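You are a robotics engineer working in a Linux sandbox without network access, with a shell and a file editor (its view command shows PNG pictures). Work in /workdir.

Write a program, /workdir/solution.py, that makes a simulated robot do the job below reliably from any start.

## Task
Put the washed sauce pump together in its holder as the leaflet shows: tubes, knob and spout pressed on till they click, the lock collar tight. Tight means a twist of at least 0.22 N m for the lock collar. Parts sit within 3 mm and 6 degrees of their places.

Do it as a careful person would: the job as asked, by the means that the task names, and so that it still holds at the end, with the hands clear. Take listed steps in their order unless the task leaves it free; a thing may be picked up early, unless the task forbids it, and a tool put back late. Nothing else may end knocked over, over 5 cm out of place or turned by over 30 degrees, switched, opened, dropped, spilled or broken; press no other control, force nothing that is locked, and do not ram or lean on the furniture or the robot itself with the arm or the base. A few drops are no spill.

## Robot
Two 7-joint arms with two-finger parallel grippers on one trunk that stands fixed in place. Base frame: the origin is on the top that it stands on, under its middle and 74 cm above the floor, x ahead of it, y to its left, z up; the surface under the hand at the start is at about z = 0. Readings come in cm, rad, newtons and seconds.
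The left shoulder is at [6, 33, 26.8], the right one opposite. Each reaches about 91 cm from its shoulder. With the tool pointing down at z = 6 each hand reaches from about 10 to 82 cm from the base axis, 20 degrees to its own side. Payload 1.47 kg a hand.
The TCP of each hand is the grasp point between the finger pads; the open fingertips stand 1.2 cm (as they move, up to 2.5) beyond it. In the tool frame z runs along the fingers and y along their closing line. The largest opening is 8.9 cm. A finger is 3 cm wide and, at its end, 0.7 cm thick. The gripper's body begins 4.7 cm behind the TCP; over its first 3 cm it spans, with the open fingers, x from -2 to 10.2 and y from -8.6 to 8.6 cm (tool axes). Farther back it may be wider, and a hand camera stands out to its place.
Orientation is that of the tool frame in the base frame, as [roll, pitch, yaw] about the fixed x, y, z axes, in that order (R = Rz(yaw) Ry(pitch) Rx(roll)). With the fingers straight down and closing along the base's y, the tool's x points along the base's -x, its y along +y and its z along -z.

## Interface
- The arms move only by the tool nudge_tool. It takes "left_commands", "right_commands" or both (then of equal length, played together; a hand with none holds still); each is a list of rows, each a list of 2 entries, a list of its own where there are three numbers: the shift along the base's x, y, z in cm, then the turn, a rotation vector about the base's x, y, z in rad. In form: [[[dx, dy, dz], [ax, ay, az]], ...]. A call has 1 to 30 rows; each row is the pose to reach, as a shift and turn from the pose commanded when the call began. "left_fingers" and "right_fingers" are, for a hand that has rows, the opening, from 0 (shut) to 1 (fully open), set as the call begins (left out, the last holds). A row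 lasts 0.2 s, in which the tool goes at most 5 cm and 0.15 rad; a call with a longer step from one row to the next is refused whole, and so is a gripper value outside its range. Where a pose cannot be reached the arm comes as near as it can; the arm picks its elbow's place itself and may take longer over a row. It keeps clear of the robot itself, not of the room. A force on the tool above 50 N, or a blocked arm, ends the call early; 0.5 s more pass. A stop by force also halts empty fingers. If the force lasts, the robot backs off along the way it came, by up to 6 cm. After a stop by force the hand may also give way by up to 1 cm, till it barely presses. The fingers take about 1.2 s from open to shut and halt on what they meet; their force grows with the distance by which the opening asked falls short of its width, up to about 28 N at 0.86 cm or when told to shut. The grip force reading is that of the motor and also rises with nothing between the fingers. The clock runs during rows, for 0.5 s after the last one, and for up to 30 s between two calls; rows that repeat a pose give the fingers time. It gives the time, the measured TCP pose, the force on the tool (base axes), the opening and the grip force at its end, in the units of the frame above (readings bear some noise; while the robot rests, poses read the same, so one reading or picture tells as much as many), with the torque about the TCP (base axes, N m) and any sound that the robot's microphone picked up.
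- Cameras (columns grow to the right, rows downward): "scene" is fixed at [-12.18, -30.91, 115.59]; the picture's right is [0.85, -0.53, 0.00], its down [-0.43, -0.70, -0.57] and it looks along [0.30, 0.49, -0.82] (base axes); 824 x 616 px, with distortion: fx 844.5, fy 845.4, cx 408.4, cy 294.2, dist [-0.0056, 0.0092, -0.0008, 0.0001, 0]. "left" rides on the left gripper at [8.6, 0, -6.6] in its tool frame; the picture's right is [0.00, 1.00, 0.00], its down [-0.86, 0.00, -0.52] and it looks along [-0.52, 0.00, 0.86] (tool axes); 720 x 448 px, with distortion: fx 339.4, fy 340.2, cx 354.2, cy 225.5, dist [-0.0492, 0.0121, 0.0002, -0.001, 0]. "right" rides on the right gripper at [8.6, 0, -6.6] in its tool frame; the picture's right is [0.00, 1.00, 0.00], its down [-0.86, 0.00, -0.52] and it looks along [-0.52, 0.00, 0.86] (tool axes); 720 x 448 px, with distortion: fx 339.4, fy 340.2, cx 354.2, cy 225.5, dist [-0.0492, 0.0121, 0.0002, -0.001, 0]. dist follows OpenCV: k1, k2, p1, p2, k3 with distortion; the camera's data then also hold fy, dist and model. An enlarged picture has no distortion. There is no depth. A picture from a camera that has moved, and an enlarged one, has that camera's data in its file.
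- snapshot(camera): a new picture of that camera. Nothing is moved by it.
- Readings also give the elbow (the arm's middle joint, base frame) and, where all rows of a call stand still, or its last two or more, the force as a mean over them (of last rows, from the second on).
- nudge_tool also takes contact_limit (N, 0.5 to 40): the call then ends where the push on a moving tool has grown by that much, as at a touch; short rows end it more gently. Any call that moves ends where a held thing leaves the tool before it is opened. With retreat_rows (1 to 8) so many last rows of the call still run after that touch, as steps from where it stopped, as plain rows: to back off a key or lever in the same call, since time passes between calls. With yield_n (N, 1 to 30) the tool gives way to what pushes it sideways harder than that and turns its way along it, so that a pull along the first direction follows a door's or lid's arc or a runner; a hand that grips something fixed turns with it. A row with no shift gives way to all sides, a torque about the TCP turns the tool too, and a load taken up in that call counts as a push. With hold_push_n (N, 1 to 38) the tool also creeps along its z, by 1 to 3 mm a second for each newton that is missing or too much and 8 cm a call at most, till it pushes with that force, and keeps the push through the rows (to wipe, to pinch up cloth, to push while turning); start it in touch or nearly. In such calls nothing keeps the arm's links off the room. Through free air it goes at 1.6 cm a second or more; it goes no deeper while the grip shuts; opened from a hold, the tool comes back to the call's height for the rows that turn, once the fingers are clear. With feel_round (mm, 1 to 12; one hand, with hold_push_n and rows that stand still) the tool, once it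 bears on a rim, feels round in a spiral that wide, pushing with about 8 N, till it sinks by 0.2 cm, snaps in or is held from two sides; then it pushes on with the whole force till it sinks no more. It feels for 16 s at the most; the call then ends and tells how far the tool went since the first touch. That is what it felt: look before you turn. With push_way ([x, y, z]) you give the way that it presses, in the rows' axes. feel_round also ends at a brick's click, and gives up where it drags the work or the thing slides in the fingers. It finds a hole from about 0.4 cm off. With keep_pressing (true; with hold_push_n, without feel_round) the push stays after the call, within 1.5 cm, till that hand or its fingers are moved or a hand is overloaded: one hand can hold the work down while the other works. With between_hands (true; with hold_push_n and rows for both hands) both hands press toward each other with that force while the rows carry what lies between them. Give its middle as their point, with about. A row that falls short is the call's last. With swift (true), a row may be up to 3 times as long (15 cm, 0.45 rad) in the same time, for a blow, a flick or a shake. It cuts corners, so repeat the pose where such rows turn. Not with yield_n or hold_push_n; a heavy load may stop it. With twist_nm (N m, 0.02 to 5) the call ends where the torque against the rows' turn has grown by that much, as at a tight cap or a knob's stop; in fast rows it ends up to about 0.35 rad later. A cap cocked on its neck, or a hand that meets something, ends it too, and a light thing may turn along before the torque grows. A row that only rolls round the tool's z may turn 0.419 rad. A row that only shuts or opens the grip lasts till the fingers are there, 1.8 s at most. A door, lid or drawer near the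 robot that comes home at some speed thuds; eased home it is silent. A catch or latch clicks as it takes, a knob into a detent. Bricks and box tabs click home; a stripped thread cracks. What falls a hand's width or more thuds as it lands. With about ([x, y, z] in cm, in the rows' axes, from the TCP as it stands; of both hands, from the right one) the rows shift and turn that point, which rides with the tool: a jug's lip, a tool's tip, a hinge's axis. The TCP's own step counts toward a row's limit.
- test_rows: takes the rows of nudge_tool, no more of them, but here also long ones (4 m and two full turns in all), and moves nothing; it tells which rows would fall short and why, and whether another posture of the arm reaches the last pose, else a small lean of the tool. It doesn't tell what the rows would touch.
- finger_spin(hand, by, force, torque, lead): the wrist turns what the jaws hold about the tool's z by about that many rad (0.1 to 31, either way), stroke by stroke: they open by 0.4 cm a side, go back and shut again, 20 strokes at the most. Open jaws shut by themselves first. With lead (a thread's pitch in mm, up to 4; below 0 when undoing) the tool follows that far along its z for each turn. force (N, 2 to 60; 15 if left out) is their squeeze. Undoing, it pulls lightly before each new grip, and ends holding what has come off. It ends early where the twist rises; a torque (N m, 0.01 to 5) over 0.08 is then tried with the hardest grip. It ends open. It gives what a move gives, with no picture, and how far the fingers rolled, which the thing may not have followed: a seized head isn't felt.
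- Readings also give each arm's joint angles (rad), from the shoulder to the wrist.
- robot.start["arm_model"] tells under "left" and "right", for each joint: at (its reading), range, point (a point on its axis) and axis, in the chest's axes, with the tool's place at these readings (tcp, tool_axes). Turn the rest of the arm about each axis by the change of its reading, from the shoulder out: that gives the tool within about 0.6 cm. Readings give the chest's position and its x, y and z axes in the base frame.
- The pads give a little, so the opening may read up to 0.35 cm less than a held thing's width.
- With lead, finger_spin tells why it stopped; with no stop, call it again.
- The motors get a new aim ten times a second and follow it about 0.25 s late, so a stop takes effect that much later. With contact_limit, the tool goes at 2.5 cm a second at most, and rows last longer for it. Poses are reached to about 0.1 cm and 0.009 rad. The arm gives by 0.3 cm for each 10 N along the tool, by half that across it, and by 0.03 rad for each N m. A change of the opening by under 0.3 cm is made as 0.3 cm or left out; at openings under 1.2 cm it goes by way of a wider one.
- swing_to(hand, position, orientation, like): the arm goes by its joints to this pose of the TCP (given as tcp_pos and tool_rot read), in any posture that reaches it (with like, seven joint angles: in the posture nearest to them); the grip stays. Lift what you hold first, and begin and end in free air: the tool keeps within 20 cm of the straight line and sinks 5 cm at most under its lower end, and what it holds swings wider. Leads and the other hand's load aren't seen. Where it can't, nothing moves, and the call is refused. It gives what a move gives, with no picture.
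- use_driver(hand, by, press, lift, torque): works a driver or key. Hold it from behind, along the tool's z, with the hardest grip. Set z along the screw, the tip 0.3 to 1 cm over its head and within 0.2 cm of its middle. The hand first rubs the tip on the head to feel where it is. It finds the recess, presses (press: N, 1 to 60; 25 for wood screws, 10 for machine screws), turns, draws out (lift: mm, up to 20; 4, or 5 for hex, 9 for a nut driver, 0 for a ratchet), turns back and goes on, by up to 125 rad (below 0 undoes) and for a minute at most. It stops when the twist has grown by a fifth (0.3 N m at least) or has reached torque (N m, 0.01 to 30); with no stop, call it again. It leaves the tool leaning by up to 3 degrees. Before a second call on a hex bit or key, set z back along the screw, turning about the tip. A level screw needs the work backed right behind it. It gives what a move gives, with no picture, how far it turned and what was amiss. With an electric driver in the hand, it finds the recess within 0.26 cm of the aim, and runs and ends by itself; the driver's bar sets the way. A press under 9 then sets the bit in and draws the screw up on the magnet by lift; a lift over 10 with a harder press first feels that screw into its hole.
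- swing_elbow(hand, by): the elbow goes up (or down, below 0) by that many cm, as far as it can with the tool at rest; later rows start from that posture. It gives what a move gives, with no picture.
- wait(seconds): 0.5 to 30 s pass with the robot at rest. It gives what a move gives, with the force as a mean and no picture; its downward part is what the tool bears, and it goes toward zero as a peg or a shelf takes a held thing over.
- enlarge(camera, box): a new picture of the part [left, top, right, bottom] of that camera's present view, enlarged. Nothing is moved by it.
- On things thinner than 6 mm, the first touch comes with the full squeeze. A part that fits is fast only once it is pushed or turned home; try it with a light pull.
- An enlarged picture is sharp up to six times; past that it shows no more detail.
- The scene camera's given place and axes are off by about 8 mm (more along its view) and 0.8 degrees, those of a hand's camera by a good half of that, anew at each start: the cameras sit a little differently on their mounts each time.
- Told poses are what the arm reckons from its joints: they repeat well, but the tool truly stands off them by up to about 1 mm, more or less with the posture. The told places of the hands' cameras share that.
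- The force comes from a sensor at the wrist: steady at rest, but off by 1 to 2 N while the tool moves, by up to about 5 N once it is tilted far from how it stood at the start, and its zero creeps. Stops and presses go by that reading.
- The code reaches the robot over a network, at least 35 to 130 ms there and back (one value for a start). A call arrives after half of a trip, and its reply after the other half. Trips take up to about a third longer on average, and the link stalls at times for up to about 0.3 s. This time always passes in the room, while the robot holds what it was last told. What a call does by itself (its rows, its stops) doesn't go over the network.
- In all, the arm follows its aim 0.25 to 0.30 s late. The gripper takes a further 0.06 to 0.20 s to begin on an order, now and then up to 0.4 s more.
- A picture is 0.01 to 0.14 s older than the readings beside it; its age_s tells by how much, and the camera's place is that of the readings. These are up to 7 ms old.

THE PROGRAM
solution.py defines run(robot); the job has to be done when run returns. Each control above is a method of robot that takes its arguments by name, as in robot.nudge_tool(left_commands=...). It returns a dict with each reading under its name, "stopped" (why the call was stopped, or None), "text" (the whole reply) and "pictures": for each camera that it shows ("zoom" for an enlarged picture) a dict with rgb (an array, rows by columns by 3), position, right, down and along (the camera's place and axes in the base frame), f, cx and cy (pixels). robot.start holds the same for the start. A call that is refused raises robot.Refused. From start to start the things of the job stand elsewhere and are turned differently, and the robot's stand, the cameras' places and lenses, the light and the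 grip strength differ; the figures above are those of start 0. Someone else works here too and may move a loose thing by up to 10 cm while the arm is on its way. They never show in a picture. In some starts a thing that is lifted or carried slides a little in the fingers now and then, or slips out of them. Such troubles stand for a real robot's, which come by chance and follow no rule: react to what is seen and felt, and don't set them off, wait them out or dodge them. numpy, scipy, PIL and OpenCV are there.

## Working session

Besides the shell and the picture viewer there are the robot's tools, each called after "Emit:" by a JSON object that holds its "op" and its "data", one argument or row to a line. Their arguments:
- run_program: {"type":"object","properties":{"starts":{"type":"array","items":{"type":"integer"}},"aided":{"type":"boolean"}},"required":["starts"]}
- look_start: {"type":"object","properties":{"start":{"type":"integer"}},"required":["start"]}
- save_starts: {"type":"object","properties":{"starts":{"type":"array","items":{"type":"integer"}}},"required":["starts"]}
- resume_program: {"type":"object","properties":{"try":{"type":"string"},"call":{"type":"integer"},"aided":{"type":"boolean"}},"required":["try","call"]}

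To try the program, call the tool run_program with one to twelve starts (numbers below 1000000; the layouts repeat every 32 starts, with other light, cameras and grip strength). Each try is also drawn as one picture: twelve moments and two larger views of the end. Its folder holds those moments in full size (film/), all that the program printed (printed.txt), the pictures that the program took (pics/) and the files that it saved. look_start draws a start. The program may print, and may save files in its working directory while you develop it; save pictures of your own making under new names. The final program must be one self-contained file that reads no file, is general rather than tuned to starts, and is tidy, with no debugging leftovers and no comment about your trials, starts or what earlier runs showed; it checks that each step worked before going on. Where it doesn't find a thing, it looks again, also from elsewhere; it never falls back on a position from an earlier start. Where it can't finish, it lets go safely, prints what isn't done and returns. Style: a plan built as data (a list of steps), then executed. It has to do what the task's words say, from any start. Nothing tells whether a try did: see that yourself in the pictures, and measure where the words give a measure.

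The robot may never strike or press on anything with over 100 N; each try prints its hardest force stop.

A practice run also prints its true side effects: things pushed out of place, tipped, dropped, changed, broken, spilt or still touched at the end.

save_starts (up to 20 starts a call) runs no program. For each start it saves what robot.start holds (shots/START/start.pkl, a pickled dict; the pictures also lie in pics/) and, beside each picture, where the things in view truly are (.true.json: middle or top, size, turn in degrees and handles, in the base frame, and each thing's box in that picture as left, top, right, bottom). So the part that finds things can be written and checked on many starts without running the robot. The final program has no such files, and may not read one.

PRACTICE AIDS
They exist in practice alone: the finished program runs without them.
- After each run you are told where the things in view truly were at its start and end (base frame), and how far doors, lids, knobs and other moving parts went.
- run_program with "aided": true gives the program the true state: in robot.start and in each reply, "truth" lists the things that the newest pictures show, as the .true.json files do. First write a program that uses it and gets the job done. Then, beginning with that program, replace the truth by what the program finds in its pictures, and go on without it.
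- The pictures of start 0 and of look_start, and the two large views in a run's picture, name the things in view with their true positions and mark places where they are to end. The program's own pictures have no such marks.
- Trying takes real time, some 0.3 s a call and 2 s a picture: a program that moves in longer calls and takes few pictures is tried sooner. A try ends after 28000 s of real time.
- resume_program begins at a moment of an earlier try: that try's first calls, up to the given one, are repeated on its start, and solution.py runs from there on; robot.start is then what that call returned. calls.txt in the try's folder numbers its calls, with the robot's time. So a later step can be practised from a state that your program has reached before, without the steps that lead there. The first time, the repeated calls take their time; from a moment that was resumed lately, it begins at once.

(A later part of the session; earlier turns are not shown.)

```bash
cd /workdir; cat src/c_arm.py
```

```text
# ---------------------------------------------------------------- the arms

WIDEST = 8.9
GATE = 30.0         # the height at which the hand swings by its joints
# Balls round the links of the left arm stretched upward: link, x, y, z from the shoulder, radius.
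LINK_BALLS = np.array([
    (0, 0, 0, -27, 6.3), (0, 0, 0, -21, 5), (0, 0, 0, -16, 4.8), (1, 0, 0, -10, 4.8), (1, 0, 0, -5, 4.8),
    (1, 0, 0, 0, 5), (2, 0, -8.5, 0, 5), (2, 0, -8.5, 6, 4.4), (2, 0, -5, 12, 4.6), (2, 0, 0, 16, 5),
    (3, 1, 0, 22, 5), (3, 5.2, 0, 29.3, 5), (4, 5.2, 8, 29.3, 4.8), (4, 1, 7, 35, 4.4), (4, -2.5, 0, 41, 4.4),
    (5, -2.5, 0, 47, 4.2), (5, -2.5, 4.5, 53, 3.5), (5, -2.5, 7, 58, 3), (5, -2.5, 6.5, 63.5, 3.8),
    (6, -2.5, 0, 63.5, 4.2), (6, -10.1, 0, 64, 4.2), (6, -10.1, 0, 70, 4)])
# Balls round the gripper: x, y, z in the tool frame, radius.
HAND_BALLS = np.array([(0, 0, -14, 4.2), (0, -2, -8.5, 3.4), (0, 2, -8.5, 3.4), (8.8, 0, -8.5, 2.6),
                       (6, 0, -12, 1.8), (-4.5, 0, -10, 2), (0, -5.5, -5.5, 2), (0, 5.5, -5.5, 2),
                       (0, -2, -1, 1.7), (0, 2, -1, 1.7)])
# Balls round the pole between the arms and its head.
POLE_BALLS = np.r_[np.linspace((0, 0, 10, 3), (-12.7, 0, 51, 3), 12), np.linspace((-13, 0, 54, 4), (-17, 0, 70, 4), 5),
                   [(-12, 0, 80, 9)]]
HAND_BODY = (Block((-2.2, -5.1, -8), (2.8, 5.1, -4.7)), Block((-3.8, -5.1, -18), (3.8, 5.1, -8)),
             Block((-5.8, -1.9, -12.2), (-3.3, 1.9, -8.1)), Block((3, -1.5, -13.8), (10, 1.5, -10)),
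             Block((6.9, -2.3, -10.5), (10.8, 2.3, -5.8)))


def tip(width):
    """How far the fingertips stand beyond the TCP at this opening."""
    return np.sqrt(5.5 ** 2 - (width / 2 - 0.9) ** 2) - 3.0


def finger_blocks(width):
    """The fingers' plates and ribs at an opening, and the knuckles and links behind them."""
    y, z = width / 2, tip(width)
    near = [(1.6, y + 0.7, z - 4.3, z), (0.8, y + 1.4, z - 4.3, z - 1.1)]
    far = [(1.5, y + 2.1, z - 5.8, z - 4.3), (1.4, 5.3 + 0.39 * width, -8, -3.4)]
    return [[Block((-x, side * y, back), (x, side * out, front)) for x, out, back, front in group for side in (-1, 1)]
            for group in (near, far)]


def finger_shape(width):
    """The name of the fingers' shape at an opening."""
    name = f"fingers {width}"
    if name not in SHAPES:
        SHAPES[name] = Shape(*sum(finger_blocks(width), []))
    return name


class Hand:
    """Points of the gripper at an opening, and of what it holds, in the tool frame."""

    def __init__(self, width, load=np.zeros((0, 3))):
        near, far = finger_blocks(width)
        self.fingers = np.concatenate([block.skin(0.45)[:, 0] for block in near])
        self.body = np.concatenate([block.skin(1.4)[:, 0] for block in (*far, *HAND_BODY)])
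        self.bulk = np.concatenate([self.body, load] + [block.skin(1.4)[:, 0] for block in near])

    def clears(self, relief, tools, margin):
        """For each tool pose, whether the gripper can come straight down to it with this margin."""
        fits = relief.gap(apply(tools, self.fingers), margin) > 0.14
        fits[fits] = relief.gap(apply(tools[fits], self.body), margin + 0.6) > 0.4 + margin / 2
        return fits


class Arm:
    """One arm: its kinematics, its readings and its moves."""

    def __init__(self, rig, side):
        self.rig, self.side = rig, side
        model, chest = rig.readings["arm_model"][side], np.array(rig.readings["chest position"])
        self.at, (self.lowest, self.highest) = np.array(model["at"]), np.array(model["range"]).T
        self.pivots, self.axes = np.array(model["point"]) + chest, unit(model["axis"])
        self.crosses = np.cross(np.eye(3), self.axes[:, None])
        self.tcp = pose(model["tcp"] + chest, Rotation.from_matrix(np.transpose(model["tool_axes"])).as_matrix())
        self.shoulder = self.pivots[0]
        self.sign = np.sign(self.shoulder[1])
        link = LINK_BALLS[:, 0].astype(int)
        stretched = inverse(self.frames(np.zeros((1, 7)))[0, link])
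        centres = apply(stretched, (self.shoulder + LINK_BALLS[:, 1:4] * [1, self.sign, 1])[:, None])[:, 0]
        self.centres = np.r_[centres, apply(self.tcp, HAND_BALLS[:, :3])]
        self.link, self.radii = np.r_[link, [8] * len(HAND_BALLS)], np.r_[LINK_BALLS[:, 4], HAND_BALLS[:, 3]]
        self.pairs = np.nonzero(self.link[:, None] + 3 <= self.link)
        self.aim = self.tool        # the pose last commanded
        self.load = None            # the thing held, with its pose in the tool frame
        self.load_width = 0.0

    # -- readings

    def read(self, name):
        return np.array(self.rig.readings[f"{self.side}_{name}"])

    @property
    def tool(self):
        return pose(self.read("tcp_pos"), Rotation.from_euler("xyz", self.read("tool_rot")).as_matrix())

    @property
    def joints(self):
        return self.read("joint angles")

    @property
    def width(self):
        return float(self.read("grip_width"))

    @property
    def held(self):
        """The thing in the hand, with its pose in the base frame."""
        return Thing(self.load.kind, self.tool @ self.load.T)

    @property
    def load_gone(self):
        return self.load is not None and self.width < self.load_width - 0.35

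    @property
    def hand(self):
        return Hand(self.width, self.load.points(1.0)) if self.load else Hand(self.width)

    # -- kinematics

    def frames(self, q):
        """For postures (n, 7), how the base and each link have moved from the model's posture."""
        angle = (q - self.at)[..., None, None]
        R = np.eye(3) + np.sin(angle) * self.crosses + (1 - np.cos(angle)) * (self.crosses @ self.crosses)
        moves = pose(self.pivots - (R @ self.pivots[..., None])[..., 0], R)
        frames = np.tile(np.eye(4), (len(q), 8, 1, 1))
        for j in range(7):
            frames[:, j + 1] = frames[:, j] @ moves[:, j]
        return frames

    def solve(self, goals, q, rounds):
        """Postures near q for tool poses, and by how much they miss them."""
        for _ in range(rounds):
            frames = self.frames(q)
            tool, R = frames[:, 7] @ self.tcp, frames[:, :7, :3, :3]
            axes = (R @ self.axes[..., None])[..., 0]
            pivots = (R @ self.pivots[..., None])[..., 0] + frames[:, :7, :3, 3]
            error = np.c_[(goals[..., :3, 3] - tool[:, :3, 3]) / 30, turn_between(tool, goals)]
            J = np.concatenate([np.cross(axes, tool[:, None, :3, 3] - pivots) / 30, axes], 2)
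            change = (J @ np.linalg.solve(np.swapaxes(J, 1, 2) @ J + 5e-4 * np.eye(6), error[..., None]))[..., 0]
            change /= np.maximum(1, np.abs(change).max(1, keepdims=True) / 0.6)
            q = np.clip(q + change, self.lowest + 0.06, self.highest - 0.06)
        return q, np.linalg.norm(error, axis=1)

    def balls(self, q):
        frames = self.frames(q)[:, np.minimum(self.link, 7)]
        return (frames[..., :3, :3] @ self.centres[..., None])[..., 0] + frames[..., :3, 3]

    def room(self, q, relief):
        """For postures, the least distance of the arm from itself, the rest of the robot and the things."""
        balls, (i, j) = self.balls(q), self.pairs
        own = np.linalg.norm(balls[:, i] - balls[:, j], axis=2) - self.radii[i] - self.radii[j]
        others, radii = self.rig.balls_beside(self)
        beside = np.linalg.norm(balls[:, 6:, None] - others, axis=3) - self.radii[6:, None] - radii
        links = (self.link > 1) & (self.link < 8)
        above = balls[:, links, 2] - self.radii[links] - relief.top(balls[:, links], 6.0)
        return np.minimum.reduce([own.min(1), beside.min((1, 2)), above.min(1)])

    def polar(self, tools):
        """Tool poses as distance from the shoulder, azimuth, height, roll and a vector of tilt."""
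        out, tilt = tools[:, :3, 3] - self.shoulder, tipping(-UP, tools[:, :3, 2])
        around = azimuth(out)
        roll = wrap(azimuth((rotation(-tilt) @ tools[:, :3, :1])[..., 0]) - around)
        return np.c_[np.hypot(out[:, 0], out[:, 1]), around, tools[:, 2, 3], roll,
                     (spin(-around) @ tilt[..., None])[..., 0]]

    def from_polar(self, k):
        places = self.shoulder * [1, 1, 0] + np.c_[k[:, 0] * np.cos(k[:, 1]), k[:, 0] * np.sin(k[:, 1]), k[:, 2]]
        return pose(places, spin(k[:, 1]) @ rotation(k[:, 4:]) @ downward(k[:, 3]))

    def present_polar(self):
        """The commanded pose in polar form, with the roll counted as the wrist is wound."""
        k, wound = self.polar(self.aim[None])[0], self.sign * self.joints[6]
        k[3] = wound + wrap(k[3] - wound)
        return k

    def gates(self, k):
        """For polar poses, the like ones high over the table, and the plain postures there."""
        hang = max(0, self.load.points(1.0)[:, 2].max() - 2.5) if self.load else 0
        gates = np.clip(k, [29, -3, GATE + hang, -2.7, 0, 0, 0], [42, 3, GATE + hang, 2.7, 0, 0, 0])
        seeds = [0, -0.5, 0, 2.2, 0, 1.35, 0] + self.sign * gates[:, [1, 0, 0, 0, 0, 0, 3]] * [-1, 0, 0, 0, 0, 0, 1]
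        return gates, self.solve(self.from_polar(gates), seeds, 4)[0]

    def approaches(self, goals, relief):
        """For tool poses, what it costs to reach them from their gates, and the postures in which that ends."""
        ends = self.polar(goals)
        gates, q = self.gates(ends)
        for part in (0.2, 0.4, 0.6, 0.8, 0.9):
            q = self.solve(self.from_polar(gates + part * (ends - gates)), q, 2)[0]
        q, miss = self.solve(goals, q, 5)
        room, slack = self.room(q, relief), np.minimum(q - self.lowest, self.highest - q)
        cost = 0.6 * (4 - room).clip(0) + 4 * (0.35 - slack).clip(0).sum(1) + 3 * (0.4 - q[:, 5]).clip(0)
        return np.where((miss < 5e-3) & (room > 0.8) & (q[:, 5] > 0.15) & (slack[:, 6] > 0.2), cost, np.inf), q

    def follow(self, path, relief):
        """The posture in which the arm would end a path of tool poses, or None if it cannot follow."""
        passed = [self.joints]
        for goal in path:
            q, miss = self.solve(goal[None], passed[-1][None], 4)
            if miss[0] > 0.08 or np.abs(q[0] - passed[-1]).max() > 0.7:
                return None
            passed.append(q[0])
        room = self.room(np.array(passed), relief)
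        return passed[-1] if room.min() > min(0.5, room[0] - 0.5) else None

    # -- paths

    def line(self, start, *ends):
        """Tool poses a row apart along straight lines."""
        path = []
        for end in ends:
            shift, turn = end[:3, 3] - start[:3, 3], turn_between(start, end)
            parts = steps(0, 1, 1 / max(np.linalg.norm(shift) / 3.5, np.linalg.norm(turn) / 0.13, 1))[1:, None]
            path.extend(pose(start[:3, 3] + parts * shift, rotation(parts * turn) @ start[:3, :3]))
            start = end
        return path

    def crossing(self, end, relief, floor):
        """A path to a polar pose: up, round the shoulder over everything and no lower than floor, and down."""
        start = self.present_polar()
        change = end - start
        rows = max(np.linalg.norm([change[0], change[1] * max(start[0], end[0]), change[2]]) / 3.5,
                   (np.hypot(change[1] + change[3], np.linalg.norm(change[4:]))
                    + abs(change[1]) * max(np.linalg.norm(start[4:]), np.linalg.norm(end[4:]))) / 0.13, 1)
        arc = self.from_polar(start + steps(0, 1, 1 / rows)[:, None] * change)
        goal, points = arc[-1].copy(), apply(arc, self.hand.bulk)
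        needed = arc[:, 2, 3] + np.maximum(2 - relief.gap(points, 2.6), floor - points[..., 2].min(1))
        rising, falling = np.maximum.accumulate(needed), np.maximum.accumulate(needed[::-1])[::-1]
        apart = np.abs(np.arange(len(arc))[:, None] - np.arange(len(arc))).clip(1) - 1
        arc[:, 2, 3] = np.maximum(arc[:, 2, 3], (np.minimum(rising, falling) - 2.0 * apart).max(1))
        return self.line(self.aim, *arc, goal)

    # -- moves

    def rows(self, path):
        path = np.array(path)
        return np.stack([path[:, :3, 3] - self.aim[:3, 3], turn_between(self.aim, path)], 1).tolist()

    def can_run(self, path):
        path = path[::-1][::1 + (len(path) - 1) // 30][::-1]
        try:
            reply = self.rig.robot.test_rows(**{f"{self.side}_commands": self.rows(path)})
        except self.rig.robot.Refused:
            return False
        return "every row is in reach" in reply["text"]

    def run(self, path, width=None, **options):
        """Plays tool poses as rows; gives the reason if they were stopped."""
        if width is not None:
            options[f"{self.side}_fingers"] = float(np.clip(width / WIDEST, 0, 1))
        for first in range(0, len(path), 30):
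            part = path[first:first + 30]
            reply = self.rig.call("nudge_tool", **{f"{self.side}_commands": self.rows(part)}, **options)
            stopped = reply["stopped"] or (any("out of reach" in name for name in reply) and "out of reach")
            self.aim = self.tool if stopped else part[-1]
            self.check_load()
            if stopped:
                return stopped
        return None

    def move(self, *ends, **options):
        return self.run(self.line(self.aim, *ends), **options)

    def travel(self, path):
        """Plays a path through free air."""
        stopped = self.run(path)
        if stopped:
            raise Trouble(f"the {self.side} arm was stopped: {stopped}")

    def check_load(self):
        if self.load_gone:
            raise Trouble(f"the {self.load.kind} left the fingers")

    def fingers(self, width):
        self.run([self.aim], width)

    def settle(self, goal):
        """Takes out most of what the tool stands aside of a pose."""
        error = (goal - self.tool)[:3, 3]
        if np.linalg.norm(error[:2]) > 0.08:
            self.move(shifted(self.aim, 0.55 * error))

    def sink(self, goal, stride, limit):
        """Goes to a pose in short rows, up to a touch; gives the reason if it was stopped."""
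        return self.run(list(pose(steps(self.aim[:3, 3], goal[:3, 3], stride)[1:], goal[:3, :3])), contact_limit=limit)

    def rise(self, height):
        if height > 0.1:
            self.move(shifted(self.aim, height * UP))

    def cross(self, end, relief, onward=(), floor=0.0, like=None):
        """Goes to a polar pose if the arm can go on from there, and would end in a posture like the given one."""
        path = self.crossing(end, relief, floor)
        q = self.follow([*path, *onward], relief)
        if q is None or (like is not None and np.abs(q - like).max() > (1.5 if self.load else 0.75)):
            return False
        if not self.can_run([*path, *onward]):
            return False
        self.travel(path)
        return True

    def go(self, goal, relief, then=(), floor=0.0, opening=None):
        """Takes the tool to a pose from which it can go on through the poses `then`; False if it cannot."""
        (cost,), (q,) = self.approaches(np.array([goal, *then][-1:]), relief)
        if opening is not None and abs(opening - self.width) > 0.2:
            self.rise(floor + 2.5 - self.aim[2, 3])
            self.fingers(opening)
        end, onward = self.polar(goal[None])[0], self.line(goal, *then)
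        return cost < np.inf and (self.cross(end, relief, onward, floor, q)
                                  or (self.swing(end, relief) and self.cross(end, relief, onward, floor)))

    def swing(self, end, relief):
        """Rises and goes by the joints to the gate of a polar pose; False if that is not safe or not possible."""
        (here, there), (_, q) = self.gates(np.array([self.present_polar(), end]))
        if not self.cross(here, relief):
            self.rise(here[2] - self.aim[2, 3])
        tools = self.frames(np.linspace(self.joints, q, 25))[:, 7] @ self.tcp
        if relief.gap(apply(tools, self.hand.bulk), 2.6).min() < 1.5:
            return False
        goal = self.from_polar(there[None])[0]
        try:
            reply = self.rig.call("swing_to", hand=self.side, position=goal[:3, 3].tolist(), like=q.tolist(),
                                  orientation=Rotation.from_matrix(goal[:3, :3]).as_euler("xyz").tolist())
        except Trouble:
            return False
        self.aim = self.tool if reply["stopped"] else goal
        self.check_load()
        return not reply["stopped"]


class Rig:
    """The robot with its latest readings."""

    def __init__(self, robot):
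        self.robot, self.readings = robot, dict(robot.start)
        self.left, self.right = Arm(self, "left"), Arm(self, "right")
        self.first_pictures, self.heard = robot.start["pictures"], []

    def call(self, name, **arguments):
        try:
            reply = getattr(self.robot, name)(**arguments)
        except self.robot.Refused as refusal:
            raise Trouble(f"{name} was refused: {refusal}") from None
        self.readings.update(reply)
        self.heard.append(str(reply.get("heard") or ""))
        return reply

    def balls_beside(self, arm):
        """Centres and radii of balls round the other arm and the pole."""
        other = self.right if arm is self.left else self.left
        return np.r_[other.balls(other.joints[None])[0], POLE_BALLS[:, :3]], np.r_[other.radii, POLE_BALLS[:, 3]]
```

```bash
cd /workdir; cat src/d_vision.py
```

```text
# ---------------------------------------------------------------- pictures

SLANTS = 8          # edges are sorted into so many directions
CELL = 4            # pixels to a cell of the maps of colours and of what is in the way


def ramp(value, low, high):
    return np.clip((value - low) / (high - low), 0, 1)


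def colour_maps(rgb):
    """For each colour, how well each pixel fits it (0 to 1), with the table taken as white."""
    image = cv2.resize(rgb, None, fx=0.5, fy=0.5, interpolation=cv2.INTER_AREA).astype(np.float32) + 4
    pale = image[-largest(-image) > 0.72 * largest(image)]
    pale = pale[pale[:, 1] >= np.percentile(pale[:, 1], 35)] if len(pale) else np.full((1, 3), 200)
    image /= np.median(pale, 0)
    light = largest(image)
    r, g, b = np.moveaxis(image, 2, 0) / (light + 0.08)
    maps = {"red": ramp(r - np.maximum(g, b), 0.15, 0.35), "green": ramp(g - np.maximum(r, b), 0.06, 0.2),
            "yellow": ramp(np.minimum(r, g) - b, 0.06, 0.16) * ramp(light, 0.45, 0.7),
            "blue": ramp(b - r, 0.17, 0.35)}
    maps["steel"] = 1 - np.maximum.reduce(list(maps.values()))
    maps.update({name: cv2.dilate(maps[name], np.ones((2, 2))) for name in ("red", "green", "yellow")})
    maps["black"] = maps["steel"] * ramp(light, 0.8, 0.6)
    return {name: (255 * fits).astype(np.uint8) for name, fits in maps.items()}


def edge_maps(image):
    """For each direction and then for any, the distance of each pixel from an edge of that direction, in quarter pixels."""
    dx, dy = (cv2.Sobel(image, cv2.CV_16S, *order) for order in ((1, 0), (0, 1)))
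    best = (dx.astype(np.float32) ** 2 + dy.astype(np.float32) ** 2).argmax(2)[..., None]
    dx, dy = (np.take_along_axis(d, best, 2)[..., 0] for d in (dx, dy))
    floor = max(3.5 * np.median(np.hypot(dx, dy)), 0.11 * np.median(image))
    edges = cv2.Canny(dx, dy, floor, 1.8 * floor, L2gradient=True) > 0
    slant = np.arctan2(dx, -dy) * SLANTS / np.pi
    maps = [~edges | (np.abs((slant - k + SLANTS / 2) % SLANTS - SLANTS / 2) > 0.85) for k in range(SLANTS)] + [~edges]
    return np.array([(4 * cv2.distanceTransform(m.astype(np.uint8), cv2.DIST_L2, 3).clip(0, 63)).astype(np.uint8)
                     for m in maps])


def camera_pose(picture):
    axes = Rotation.from_matrix(np.transpose([picture[name] for name in ("right", "down", "along")]))
    return pose(picture["position"], axes.as_matrix())


class View:
    """A picture, made ready for matching shapes to it; balls (x, y, z, radius) stand for the robot."""

    def __init__(self, picture, mount_error, balls):
        rgb = np.ascontiguousarray(picture["rgb"])
        self.size = np.array(rgb.shape[1::-1])
        self.f, self.centre = np.array([picture["f"], picture.get("fy", picture["f"])]), (picture["cx"], picture["cy"])
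        if picture.get("dist") is not None:
            K = np.array([[self.f[0], 0, self.centre[0]], [0, self.f[1], self.centre[1]], [0, 0, 1]])
            rgb = cv2.undistort(rgb, K, np.array(picture["dist"], float))
        self.told, self.mount_error = camera_pose(picture), mount_error
        self.balls, self.fingers, self.tool = balls, [], None
        self.image = cv2.GaussianBlur(rgb, (0, 0), 0.8)
        self.colours, self.edges = colour_maps(rgb), edge_maps(self.image)
        busy = cv2.blur((self.edges[SLANTS] < 4).astype(np.float32), (2 * round(self.f[0] / 90) + 1,) * 2)[::2, ::2]
        self.colours["coil"] = (self.colours["steel"] * ramp(busy, 0.1, 0.3)).astype(np.uint8)
        self.drawn, self.ranges = {}, None

    @property
    def camera(self):
        return self.told @ self.mount_error

    def pixels(self, points):
        """For points in the camera's frame, their pixels and whether they lie in the picture."""
        u, v = (points[..., k] / np.maximum(points[..., 2], 1) * float(self.f[k]) + float(self.centre[k]) for k in (0, 1))
        return u, v, (points[..., 2] > 1) & (u > 1) & (v > 1) & (u < self.size[0] - 3) & (v < self.size[1] - 3)

    def robot_ranges(self, rays, limit=np.inf):
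        """How many of their lengths rays from the camera go until they meet the robot."""
        eye, lengths = self.camera[:3, 3], np.linalg.norm(rays, axis=1)
        ways, radii = (self.balls[:, :3] - eye).astype(np.float32), self.balls[:, 3].astype(np.float32)
        along = unit(rays).astype(np.float32) @ ways.T
        hit = (along > 0) & (np.sum(ways ** 2, 1) - along ** 2 < radii ** 2)
        met = np.where(hit, along - radii / 2, np.inf).min(1, initial=np.inf) / lengths
        return np.min([met] + [thing.trace(eye, rays, limit) for thing in self.fingers], 0)

    def draw(self, things):
        """Notes how far off the robot and these things are in each cell of the picture."""
        v, u = np.mgrid[CELL / 2:self.size[1] + CELL / 2:CELL, CELL / 2:self.size[0] + CELL / 2:CELL]
        rays = np.c_[(np.c_[u.ravel(), v.ravel()] - self.centre) / self.f, np.ones(u.size)] @ self.camera[:3, :3].T
        drawn, self.drawn = self.drawn, {}
        for thing in (None, *things):
            key = thing and (thing.kind, thing.T.tobytes(), self.mount_error.tobytes())
            if key not in drawn:
                drawn[key] = (thing.trace(self.camera[:3, 3], rays) if thing else self.robot_ranges(rays)).astype(np.float16)
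            self.drawn[key] = drawn[key]
        self.ranges = np.min(list(self.drawn.values()), 0).astype(np.float32).reshape(u.shape)

    def sample(self, points):
        """For points in the camera's frame, their whole pixels and whether they can be seen."""
        u, v, seen = self.pixels(points)
        u, v = ((w + 0.5).astype(np.int32) * seen for w in (u, v))
        return u, v, seen & (points[..., 2] < self.ranges.take(v // CELL * self.ranges.shape[1] + u // CELL) + 0.4)

    def evidence(self, shape, poses, tolerance, count):
        """For poses of a shape: the sum and the weight of the votes of its edges, and of its colours."""
        relative = (inverse(self.camera) @ poses).astype(np.float32)
        R, origin = relative[:, :3, :3], relative[:, None, :3, 3]
        places, tangents, facing = shape.outline(-(origin @ R)[:, 0], count)
        places, tangents = apply(relative, places), tangents @ np.swapaxes(R, 1, 2)
        u, v, seen = self.sample(places)
        du, dv = (tangents[..., k] - places[..., k] / np.maximum(places[..., 2], 1) * tangents[..., 2] for k in (0, 1))
        slant = np.rint(np.arctan2(dv, du) * (SLANTS / np.pi)).astype(np.int32)
        width = 4 * np.hypot(1.2, tolerance * self.f[0] / np.maximum(origin[..., 2], 5), dtype=np.float32)
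        pixel, area = v * int(self.size[0]) + u, int(self.size.prod())
        along, across = (1 / (1 + (self.edges.take((slant + k & SLANTS - 1) * area + pixel) / width) ** 2)
                         for k in (0, SLANTS // 2))
        weight = (seen & facing) * np.minimum(np.abs(du) + np.abs(dv), 1)
        votes = [(weight * (along - 0.35 * across)).sum(1), weight.sum(1), 0, 0]
        for colour, points in shape.paints:
            u, v, seen = self.sample(apply(relative, points))
            votes[2] += (self.colours[colour][v // 2, u // 2] * seen).sum(1) / 255
            votes[3] += seen.sum(1)
        return np.array(np.broadcast_arrays(*votes))

    def outline(self, thing, others):
        """The places and tangents of those edge points of a thing that are in sight, in its own frame."""
        camera = self.camera
        eye = camera[:3, 3]
        places, tangents, seen = (found[0] for found in thing.shape.outline(local(thing.T, eye)[None]))
        rays = apply(thing.T, places) - eye
        seen &= self.pixels(rays @ camera[:3, :3])[2]
        seen &= np.abs(np.sum(unit(rays) * (tangents @ thing.T[:3, :3].T), 1)) < 0.95
        seen[seen] = self.robot_ranges(rays[seen], 1) > 1
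        for other in (thing, *others) if seen.any() else ():
            seen[seen] = other.trace(eye, rays[seen], 1) > 1
        return places[seen], tangents[seen]

    def offsets(self, places, tangents, span):
        """For edge points: the direction across the edge, how far off that way (within about span)
        the picture has an edge, how clear that is, and the size of a pixel there."""
        camera = self.camera
        across = unit(np.cross(places - camera[:3, 3], tangents))
        pixel = local(camera, places)[:, 2] / self.f[0]
        reach = np.hypot(span, 1.5 * pixel)
        marks = np.linspace(-2, 2, 1 + 2 * int(np.clip(np.mean(2.5 * reach / pixel), 5, 40)))
        lines = places[:, None] + (reach[:, None] * marks)[..., None] * across[:, None]
        profile = 0
        for along in (-0.07, 0, 0.07):
            u, v, _ = self.pixels(local(camera, lines + along * tangents[:, None]).astype(np.float32))
            profile += cv2.remap(self.image, u, v, cv2.INTER_LINEAR, borderMode=cv2.BORDER_REPLICATE) / 3
        slope = np.linalg.norm(np.gradient(profile, marks[1] - marks[0], axis=1), axis=2) * (pixel / reach)[:, None]
        left, middle, right = slope[:, :-2], slope[:, 1:-1], slope[:, 2:]
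        faint = (2.5 + 0.028 * profile[:, 1:-1, 1]) * max(1, 0.5 + 2.5 * span)
        clearness = (middle >= np.maximum(left, right)) * middle ** 2 / (middle ** 2 + faint ** 2)
        peak = np.arange(len(places)), (clearness * np.exp(-marks[1:-1] ** 2 / 2)).argmax(1)
        between = 0.5 * (left - right)[peak] / np.minimum((left - 2 * middle + right)[peak], -1e-6)
        offset = reach * (marks[1:-1][peak[1]] + between.clip(-0.5, 0.5) * (marks[1] - marks[0]))
        return across, offset, clearness[peak], pixel


def nudged(T, twist, about):
    return shifted(turned(T, twist[..., 3:], about), twist[..., :3])


def fit(thing, views, slack, span, others=(), axes=np.eye(3), pivot=None, mount_slack=0.0):
    """Moves a thing so that its edges lie on those of the pictures; gives the share of them that do.

    slack is how far it is expected to shift along and turn about the given axes.  With
    mount_slack the error of the camera's mount, which the views share, is fitted as well."""
    start, mount = thing.T, views[0].mount_error.copy()
    pivot = thing.middle if pivot is None else pivot
    scales, x = np.r_[slack, np.broadcast_to(mount_slack, 6)], np.zeros(12)
    spans = np.geomspace(span, 0.05, 3 + int(np.log2(span / 0.05)))
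    for span in spans:
        if span in spans[[0, -2]]:
            outlines = [(view, *view.outline(thing, others)) for view in views]
        rows = [np.zeros((0, 15))]
        for view, places, tangents in (outline for outline in outlines if len(outline[1])):
            places = apply(thing.T, places)
            across, offset, clearness, pixel = view.offsets(places, tangents @ thing.T[:3, :3].T, span)
            eye, R = view.camera[:3, 3], view.camera[:3, :3]
            rows.append(np.c_[across @ axes, np.cross(places - pivot, across) @ axes, -across @ R,
                              -np.cross(places - eye, across) @ R, offset, clearness, np.hypot(0.02, 0.5 * pixel)])
        rows = np.concatenate(rows)
        J, (offset, clearness, noise) = rows[:, :12] * scales, rows[:, 12:].T
        step = np.zeros(12)
        for _ in range(4):
            weight = 0.15 * clearness / noise ** 2 / (1 + ((offset - J @ step) / np.hypot(span / 2, noise)) ** 2) ** 2
            step = np.linalg.solve(J.T * weight @ J + np.eye(12), J.T * weight @ offset - x)
        x += step
        twists = (x * scales).reshape(4, 3)
        thing.T = nudged(start, (twists[:2] @ axes.T).ravel(), pivot)
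        views[0].mount_error[:] = mount @ pose(twists[2], rotation(twists[3]))
    return np.sum(clearness / (1 + ((offset - J @ step) / (2 * noise)) ** 4)) / (len(rows) + 5)


# ---------------------------------------------------------------- finding things

# The ways in which a part can lie on the table, as turns about its x and then about y (degrees).
RESTS = {
    "ball": ((0, 0),), "barrel": ((0, 0), (0, 87), (0, 180)), "tube": ((0, 0), (0, 93), (0, 180)),
    "spring": ((0, 0), (0, 90)), "plunger": ((0, 0), (0, 96)), "cover": ((0, 0),),
    "collar": ((0, 0), (0, 90), (0, 180)), "ring": ((0, 0), (0, 90)),
    "knob": ((0, 0), (0, 63), (0, 90), (0, 180)), "spout": ((0, 0), (90, 9), (-90, 9), (180, 4)),
}


def rests(kind):
    """The poses in which a part lies on the table, with the middle of its main solid over the origin."""
    shape = SHAPES[kind]
    axes = Rotation.from_euler("xy", RESTS[kind], degrees=True).as_matrix()
    core = (shape.solids[0].low + shape.solids[0].high) / 2
    return pose(-(axes @ core) * [1, 1, 0] - apply(pose(axes=axes), shape.skin(0.3))[..., 2].min(1)[:, None] * UP, axes)


def match(shape, poses, views, tolerance, count, doubt=0.04):
    """How well the pictures show a shape at each of these poses (0 to 1); doubt weighs what is out of sight."""
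    votes, middles = np.zeros((4, len(poses))), apply(poses, shape.middle[None])[:, 0]
    for view in views:
        u, v, _ = view.pixels(points := local(view.camera, middles))
        margin = 0.5 * shape.reach * view.f[0] / points[:, 2].clip(3)
        within = np.flatnonzero((points[:, 2] > 3) & (np.abs(np.c_[u, v] - view.size / 2)
                                                     < view.size / 2 + margin[:, None]).all(1))
        for chunk in np.array_split(within, 1 + len(within) * count // 30000) if len(within) else ():
            votes[:, chunk] += view.evidence(shape, poses[chunk], tolerance, count)
    doubt *= np.sqrt(len(views))
    colour = votes[2] / (votes[3] + doubt * 16) if shape.paints else 1
    count = min(count, shape.edge_count)
    return votes[0] / (votes[1] + doubt * count) * (0.15 + 0.85 * colour ** 2)


def hints(colour, points, views):
    """For points, the share of the views that show that colour and an edge close by."""
    votes, seeing = np.zeros(len(points)), np.zeros(len(points))
    for view in views:
        u, v, seen = view.sample(seen_as := local(view.camera, points))
        width = view.f[0] / np.median(seen_as[seen, 2]) if seen.any() else 1
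        near = cv2.dilate(view.colours[colour], np.ones((int(0.5 * width) + 1,) * 2))[v // 2, u // 2] / 255
        votes += seen * near * (view.edges[SLANTS, v, u] < min(250, 4 * 1.7 * width))
        seeing += seen
    return votes / (seeing + 0.2)


def distinct(kind, poses, scores, count, apart):
    """The best poses that differ from each other."""
    ends = {"ball": [], "ring": [], "spring": [], "cover": [(4, 0, 0)], "spout": [(4, 0, 0), (0, 0, 0)]}
    marks = apply(poses, np.array([SHAPES[kind].middle, *ends.get(kind, [(0, 0, 0)])])).reshape(len(poses), -1)
    chosen, left = [], np.argsort(-scores)[:100 * count]
    while len(left) and len(chosen) < count:
        chosen.append(left[0])
        left = left[np.linalg.norm(marks[left] - marks[left[0]], axis=1) > apart]
    return poses[chosen]


def climb(kind, poses, rate, spread, freedom=np.ones(6)):
    """The few best poses that random steps, ever smaller, lead to from the best of these."""
    shape = SHAPES[kind]
    poses = distinct(kind, poses, rate(poses, 0.8 * spread, 36), 70, 2 * spread)
    freedom = freedom / np.repeat([1, max(0.8 * shape.reach, 2.5)], 3)
    for keep in (50, 36, 24, 16, 10, 7, 5, 4):
        twists = RANDOM.normal(size=(len(poses), 36, 6)) * RANDOM.uniform(0.2, 1.2, (len(poses), 36, 1))
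        twists[:, 0] = 0
        tries = nudged(poses[:, None], spread * freedom * twists, apply(poses, shape.middle[None]))
        scores = rate(tries.reshape(-1, 4, 4), 0.7 * spread, 110).reshape(len(poses), -1)
        poses = distinct(kind, tries[np.arange(len(poses)), scores.argmax(1)], scores.max(1), keep, 0.8)
        spread *= 0.78
    return poses


def place_fixture(kind, views, middles, yaws, spread, blur):
    """The likeliest pose of a thing that stands flat on the table, in views that disagree by about blur."""
    def rate(poses, tolerance, count):
        return match(SHAPES[kind], poses, views, max(tolerance, blur), 2 * count, doubt=0.8)

    guesses = pose(middles[:, None], spin(yaws)).reshape(-1, 4, 4) @ pose(-SHAPES[kind].middle * [1, 1, 0])
    poses = climb(kind, guesses, rate, spread, np.array([1, 1, 0, 0, 0, 1]))
    return Thing(kind, poses[0]), rate(poses[:1], blur, 200)[0]


def first_guesses(kind, views, region, reliefs):
    """Poses of a part, lying in each of its ways, wherever in the region the pictures hint at it."""
    shape, guesses = SHAPES[kind], []
    core = (shape.solids[0].low + shape.solids[0].high) / 2
    spots = region(np.clip(0.2 * shape.reach, 0.45, 1.0))
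    tops = [relief.top(spots, 0.8).clip(None, 3)[:, None] for relief in reliefs]
    places = np.r_[spots + tops[0] * UP, (spots + tops[1] * UP)[(tops[1] > tops[0] + 0.3)[:, 0]]]
    for rest in rests(kind):
        likely = places[hints(shape.solids[0].colour, places + apply(rest, core[None]), views) > 0.5]
        turns = spin(ROUND if kind in ("cover", "spout") or 0.1 < lean(rest) < 3 else ROUND[:1])
        level = (pose(likely[:, None], turns) @ rest).reshape(-1, 4, 4)
        leaning = level[RANDOM.integers(len(level), size=min(8 * len(level), 6000))] if len(level) else level
        twists = RANDOM.normal((0, 0, 0.3, 0, 0, 0), (0.3, 0.3, 0.4, 0.35, 0.35, 0.1), (len(leaning), 6))
        guesses += [level, nudged(leaning, twists, apply(leaning, core[None])[:, 0])]
    return np.concatenate(guesses)


def search(kind, views, region, fixed, others):
    """The likeliest place of a part in a region, and a score for it (0 to 1).

    fixed are the things that it may lie on but not under, others the rest of the known things."""
    shape, ground, everything = SHAPES[kind], Relief(fixed), Relief(fixed + others)
    hull = scatter(shape.skin(0.3), 40)
    inner = shape.middle + 0.8 * (hull - shape.middle)
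    for view in views:
        view.draw(fixed + others)

    def rate(poses, tolerance, count):
        scores = match(shape, poses, views, tolerance, count)
        best = np.argsort(-scores)[:6000]
        points, middles = apply(poses[best], hull), apply(poses[best], shape.middle[None])[:, 0]
        sunk, afloat = -ground.gap(points, 0.1) - 0.2 - tolerance, everything.gap(points, 0.4) - 0.2
        faults = 0.06 * sunk.clip(0, 5) + 0.04 * afloat.clip(0)
        for other in others:
            apart = np.linalg.norm(middles - other.middle, axis=1)
            near = np.flatnonzero(apart < shape.reach + other.shape.reach)
            inside = other.shape.depth(local(other.T, apply(poses[best[near]], inner))) > -0.1
            faults[near] += 0.5 * inside.mean(1) + (apart[near] < 0.9) * (other.kind == kind)
        rated = np.full(len(poses), -9.0)
        rated[best] = scores[best] - faults
        return rated

    guesses = first_guesses(kind, views, region, (ground, everything))
    if not len(guesses):
        return None, 0
    poses = climb(kind, guesses, rate, np.clip(0.15 * shape.reach, 0.45, 0.75))
    scores = rate(poses, 0.07, 300)
    things = [Thing(kind, T) for T in poses[scores >= scores.max() - 0.12]]
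    qualities = np.array([refine(thing, views, everything, fixed + others) for thing in things])
    scores = (rate(np.array([thing.T for thing in things]), 0.06, 400) + qualities) / 2
    return things[scores.argmax()], scores.max()


def refine(thing, views, relief, others, span=0.2):
    """Fits a lying part to the pictures: flat on the table or the rack, unless they show it to be propped up."""
    free, turn = Thing(thing.kind, thing.T), 0.25 / max(thing.shape.reach, 2.5)
    best = fit(free, views, [span, span, 0.2, turn, turn, turn], span, others)
    if thing.kind == "ball":
        free.T = pose(free.middle - free.shape.middle)
    thing.T, ways = free.T, rests(thing.kind)
    up = free.T[2, :3]
    if thing.kind in ("cover", "spout"):
        ups = ways[:, 2, :3]
    else:
        ups = ways[:, 2, :3] @ spin(azimuth(-up)).T
    nearest = ups[np.argmax(ups @ up)]
    level = Thing(thing.kind, turned(free.T, tipping(free.T[:3, :3] @ nearest, UP), free.middle))
    lowest = level.points(0.3)[:, 2].min()
    floor = min((0, RACK), key=lambda z: abs(z - lowest))
    if abs(lowest - floor) < 0.45 and nearest @ up > 0.98:
        level.T = shifted(level.T, (floor - lowest) * UP)
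        quality = fit(level, views, [span, span, 0, 0, 0, turn], span, others)
        points = level.points(0.3)
        likely = (np.abs(relief.top(points, 0.3) - floor).max() < 0.1
                  or np.abs(points - free.points(0.3))[:, 2].max() < 0.22)
        if quality > best - (0.2 if likely else 0.05) and abs(relief.gap(points, 0.1)) < 0.9:
            thing.T, best = level.T, quality
    thing.T = shifted(thing.T, max(0, -thing.points(0.3)[:, 2].min()) * UP)
    return best
```

```bash
cd /workdir; cat src/e_scene.py
```

```text
# ---------------------------------------------------------------- what stands where

# Where each part's lower end lies in the finished pump, in the foot's frame.
SEATS = {"ball 1": (*BIG, 2.65), "ball 2": (*SMALL, 2.65), "barrel": (*BIG, 2.6), "tube": (*SMALL, 2.6),
         "spring": (*BIG, 4.1), "plunger": (*BIG, 8.6), "cover": (0, 0, 10.5), "collar": (*BIG, 11.4),
         "ring 1": (*BIG, 13.0), "ring 2": (*BIG, 14.2), "knob": (*BIG, 17.45), "spout": (*SMALL, 13.25)}
# The order in which parts are looked for, and the least score at which each counts as found.
WANTED = {"cover": 0.42, "knob": 0.4, "spout": 0.42, "plunger": 0.36, "barrel": 0.42, "tube": 0.42,
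          "ring 1": 0.3, "ring 2": 0.3, "ball 1": 0.35, "ball 2": 0.35, "collar": 0.45, "spring": 0.45}
# Where the hand stops to look over the table: x, y and yaw (degrees) in the station's frame.
SURVEY = ((16, 28, 180), (-5.4, 20, 180), (-5.4, 0, 180), (-5.4, -20, 180), (16, -28, 180), (3, -10, -90),
          (13.4, -20, 0), (-7, -20, 0), (13.4, 0, 0), (-7, 20, 0), (13.4, 20, 0), (3, 18, 90))
SECOND_SURVEY = ((24, 32, 180), (4, 34, 135), (-14, 30, 180), (-14, 8, 135), (-14, -12, 180), (0, -32, -135),
                 (20, -34, -135), (22, -26, -45), (4, -32, 0), (-14, -10, -45), (8, 10, 45), (20, 30, 45))
SURVEY_HEIGHT = 31.0
TABLE = ((-36, -39.5), (34, 38.5))          # the corners of this job's part of the table
LEAFLET_RANGE = ((25, -18), (36, 8))        # where the leaflet's middle may stand
WORK_ROOM = (7.5, 9.0)                      # so far round the foot's middle the hand needs room
TUBE_PEG = (14.5, 16, RACK)
MOUNT_SLACK = (0.4, 0.4, 0.8, 0.01, 0.01, 0.01)


def kind_of(name):
    return name.split()[0]


def grid(low, high, spacing):
    return np.stack(np.meshgrid(*(steps(a, b, spacing) for a, b in zip(low, high)), 0.0), -1).reshape(-1, 3)


class Scene:
    """What is known of the things on the table, and the looking that keeps it so."""

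    def __init__(self, rig):
        self.rig, self.arm = rig, rig.left
        self.mount = inverse(self.arm.tool) @ camera_pose(rig.readings["pictures"]["left"])
        self.mount_error = np.eye(4)
        self.station = self.foot = None
        self.leaflets = []
        self.parts, self.built = {}, set()
        self.stale = False          # whether something may have moved since the last survey

    # -- things

    def fixtures(self):
        return [self.station, self.foot, Thing("neighbour", self.station.T), Thing("mast", pose()), *self.leaflets]

    def things(self, without=None):
        return self.fixtures() + [part for part in self.parts.values() if part is not without]

    def loose(self):
        return [name for name in self.parts if name not in self.built]

    def seat(self, name):
        return self.foot.T @ pose(SEATS[name], spin(-np.pi / 2))

    def pump(self, before=None):
        """The parts of the finished pump, or those that are built in before a given one."""
        return [Thing(kind_of(name), self.seat(name)) for name in itertools.takewhile(lambda name: name != before, SEATS)]

    def lying_on(self, part):
        """The names of the loose parts that lie over this one."""
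        own, found = Relief([part]), []
        for name in self.loose():
            other = self.parts[name]
            if other is not part and np.linalg.norm(other.middle - part.middle) < other.shape.reach + part.shape.reach:
                points = other.points(0.3)
                heights = own.top(points, 0.1)
                if np.sum(heights > 0) > 3 and np.mean((points[:, 2] - heights)[heights > 0]) > 0:
                    found.append(name)
        return found

    def crowds_the_foot(self, part):
        """Whether a part lies on the foot, or stands where the hand has to go."""
        x, y, z = np.abs(local(self.foot.T, part.points(0.5))).T
        return np.any(((x < WORK_ROOM[0]) & (y < WORK_ROOM[1]) & (z > 3.8)) | ((x < 3) & (y < 5.5)))

    def lose(self, name):
        self.parts.pop(name, None)
        self.built.discard(name)
        self.stale = True

    # -- pictures

    def view(self, picture, own=True):
        """A picture of the working hand's camera, or of another, with the robot as it stands."""
        arms = [np.c_[arm.balls(arm.joints[None])[0], arm.radii][(arm.link < 6) | (arm is not self.arm) | (not own)]
                for arm in (self.rig.left, self.rig.right)]
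        view = View(picture, self.mount_error if own else np.eye(4), np.concatenate(arms + [POLE_BALLS]))
        if own:
            view.tool = view.told @ inverse(self.mount)
            view.fingers = [Thing(finger_shape(round(self.arm.width, 1)), view.tool)]
        return view

    def picture(self, *things, margin=1.2):
        """A new picture of the hand's camera, enlarged round the given points if there are any."""
        self.rig.call("wait", seconds=0.5)
        lens = self.rig.first_pictures["left"]
        if things:
            points = local(self.arm.tool @ self.mount @ self.mount_error, np.concatenate(things))
            depth, size = points[:, 2:].clip(3), np.array(lens["rgb"].shape[1::-1]) - 1
            pixels = lens["f"] * points[:, :2] / depth + (lens["cx"], lens["cy"])
            low = (pixels - lens["f"] * margin / depth).min(0).clip(0, size)
            high = (pixels + lens["f"] * margin / depth).max(0).clip(0, size)
            half = size / 2 * max(((high - low) / size).max(), 0.25)
            middle = ((low + high) / 2).clip(half, size - half)
            if half[0] < 0.45 * size[0]:
                box = np.r_[middle - half, middle + half].round().astype(int).tolist()
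                return self.view(self.rig.call("enlarge", camera="left", box=box)["pictures"]["zoom"])
        return self.view(self.rig.call("snapshot", camera="left")["pictures"]["left"])

    def tour(self, stops):
        """Pictures from those of the survey's stops that the hand can reach."""
        arm, relief, views = self.arm, Relief(self.things()), []
        for x, y, yaw in stops:
            k = arm.polar(self.station.T @ pose((x, y, SURVEY_HEIGHT), downward(np.radians(yaw)))[None])
            k[:, [0, 3]] = k[:, [0, 3]].clip([29, -2.7], [62, 2.7])
            if arm.go(arm.from_polar(k)[0], relief, floor=SURVEY_HEIGHT - 4, opening=WIDEST):
                views.append(self.picture())
        return views

    # -- finding the fixtures

    def place_station(self, views, middles, yaws):
        for view in views:
            view.draw([])
        plates, score = place_fixture("plates", views, middles, yaws, 1.6, 1.0)
        self.station, self.foot = Thing("station", plates.T), Thing("foot", plates.T)
        return score

    def find_station(self):
        """Finds the blue holder and rack roughly, in pictures taken from where the robot stands."""
        pictures = [self.rig.call("snapshot", camera=name)["pictures"][name] for name in ("scene", "left", "right")]
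        score = self.place_station([self.view(picture, own=False) for picture in pictures],
                                   grid((10, -40), (60, 70), 2.0), ROUND)
        (x0, y0), (x1, y1) = LEAFLET_RANGE
        self.leaflets = [Thing("leaflet", self.station.T @ pose((x - SHAPES["leaflet"].middle[0], y, 0)))
                         for x in (x0 + 3, x1 - 3) for y in (y0, y1)]
        return score > 0.04

    def calibrate(self, views):
        """Fits the station, the error of the camera's mount and the leaflet to the pictures of a survey."""
        first = Thing("plates", self.station.T)
        self.place_station(views, first.middle * [1, 1, 0] + grid((-4, -4), (4, 4), 1.0),
                           azimuth(first.T[:3, 0]) + steps(-0.15, 0.15, 0.05))
        fits = []
        for depth in (0, 1.2, -1.2):
            self.mount_error[:] = pose((0, 0, depth))
            plates = Thing("plates", self.station.T)
            for span in (2.0, 0.6):
                quality = fit(plates, views, [1, 1, 0, 0, 0, 0.05], span, mount_slack=MOUNT_SLACK)
            fits.append((quality, plates.T, self.mount_error.copy()))
        quality, self.station.T, self.mount_error[:] = max(fits, key=lambda found: found[0])
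        self.foot.T = self.station.T
        for view in views:
            view.draw([self.station])
        leaflet, score = place_fixture("leaflet", views, apply(self.station.T, grid(*LEAFLET_RANGE, 0.8)),
                                       azimuth(self.station.T[:3, 0]) + steps(-0.16, 0.16, 0.03), 0.7, 0.2)
        if score > 0.1:
            self.leaflets = [leaflet]
        return quality > 0.62

    # -- finding the parts

    def spots(self, spacing):
        """Points of the table where a part may lie."""
        spots = apply(self.station.T, grid(*TABLE, spacing))
        return spots[(spots[:, 0] > -7) & (Relief(self.fixtures() + self.bases()).top(spots, 0.1) < 5)]

    def bases(self):
        return [Thing("base", pose(arm.shoulder * [1, 1, 0])) for arm in (self.rig.left, self.rig.right)]

    def shown(self, part, views):
        """How well the pictures show a part where it is taken to be (0 to 1), and how much of it is in sight."""
        others = self.things(without=part)
        sight = sum(len(view.outline(part, others)[0]) for view in views) / part.shape.edge_count
        for view in views:
            view.draw(others)
        quality = fit(Thing(part.kind, part.T), views, np.zeros(6), 0.05, others)
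        return (quality + match(part.shape, part.T[None], views, 0.06, 400)[0]) / 2, sight

    def take_stock(self, views):
        """Forgets the parts that a survey does not show where they were, and looks for all that are missing."""
        for name in self.loose():
            score, sight = self.shown(self.parts[name], views)
            if sight > 0.4 and score < WANTED[name]:
                self.lose(name)
        tube = Thing("tube", self.station.T @ pose(TUBE_PEG))
        if "tube" not in self.parts and fit(tube, views, [0.2, 0.2, 0, 0.02, 0.02, 0], 0.2, self.fixtures()) > 0.45:
            self.parts["tube"] = tube
        for name in (name for name in WANTED if name not in self.parts):
            fixed = self.fixtures() + self.bases() + [self.parts[built] for built in self.built if built != "cover"]
            part, score = search(kind_of(name), views, self.spots, fixed, list(self.parts.values()))
            if score > WANTED[name]:
                self.parts[name] = part
        self.stale = False

    def look_closely(self, name):
        """Brings a loose part's pose up to date from a new picture."""
        part = self.parts[name]
        view, others = self.picture(part.points(1.0)), self.things(without=part)
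        refine(part, [view], Relief(others), others, span=0.3)
        score, sight = self.shown(part, [view])
        if sight > 0.08 and score < 0.8 * WANTED[name]:
            self.lose(name)
            raise Trouble(f"the {part.kind} is not where it was")

    def measure_load(self, view, slack):
        """Fits the thing in the hand to a picture; slack is in tool axes.  False if the picture does not bear it out."""
        load, grip = self.arm.load, apply(view.tool, (tip(self.arm.width) - 0.6) * UP[None])[0]
        held = Thing(load.kind, view.tool @ load.T)
        quality = fit(held, [view], slack, max(slack[:3]), self.things(), view.tool[:3, :3], grip)
        if quality > 0.35:
            load.T = inverse(view.tool) @ held.T
        return quality > 0.35
```

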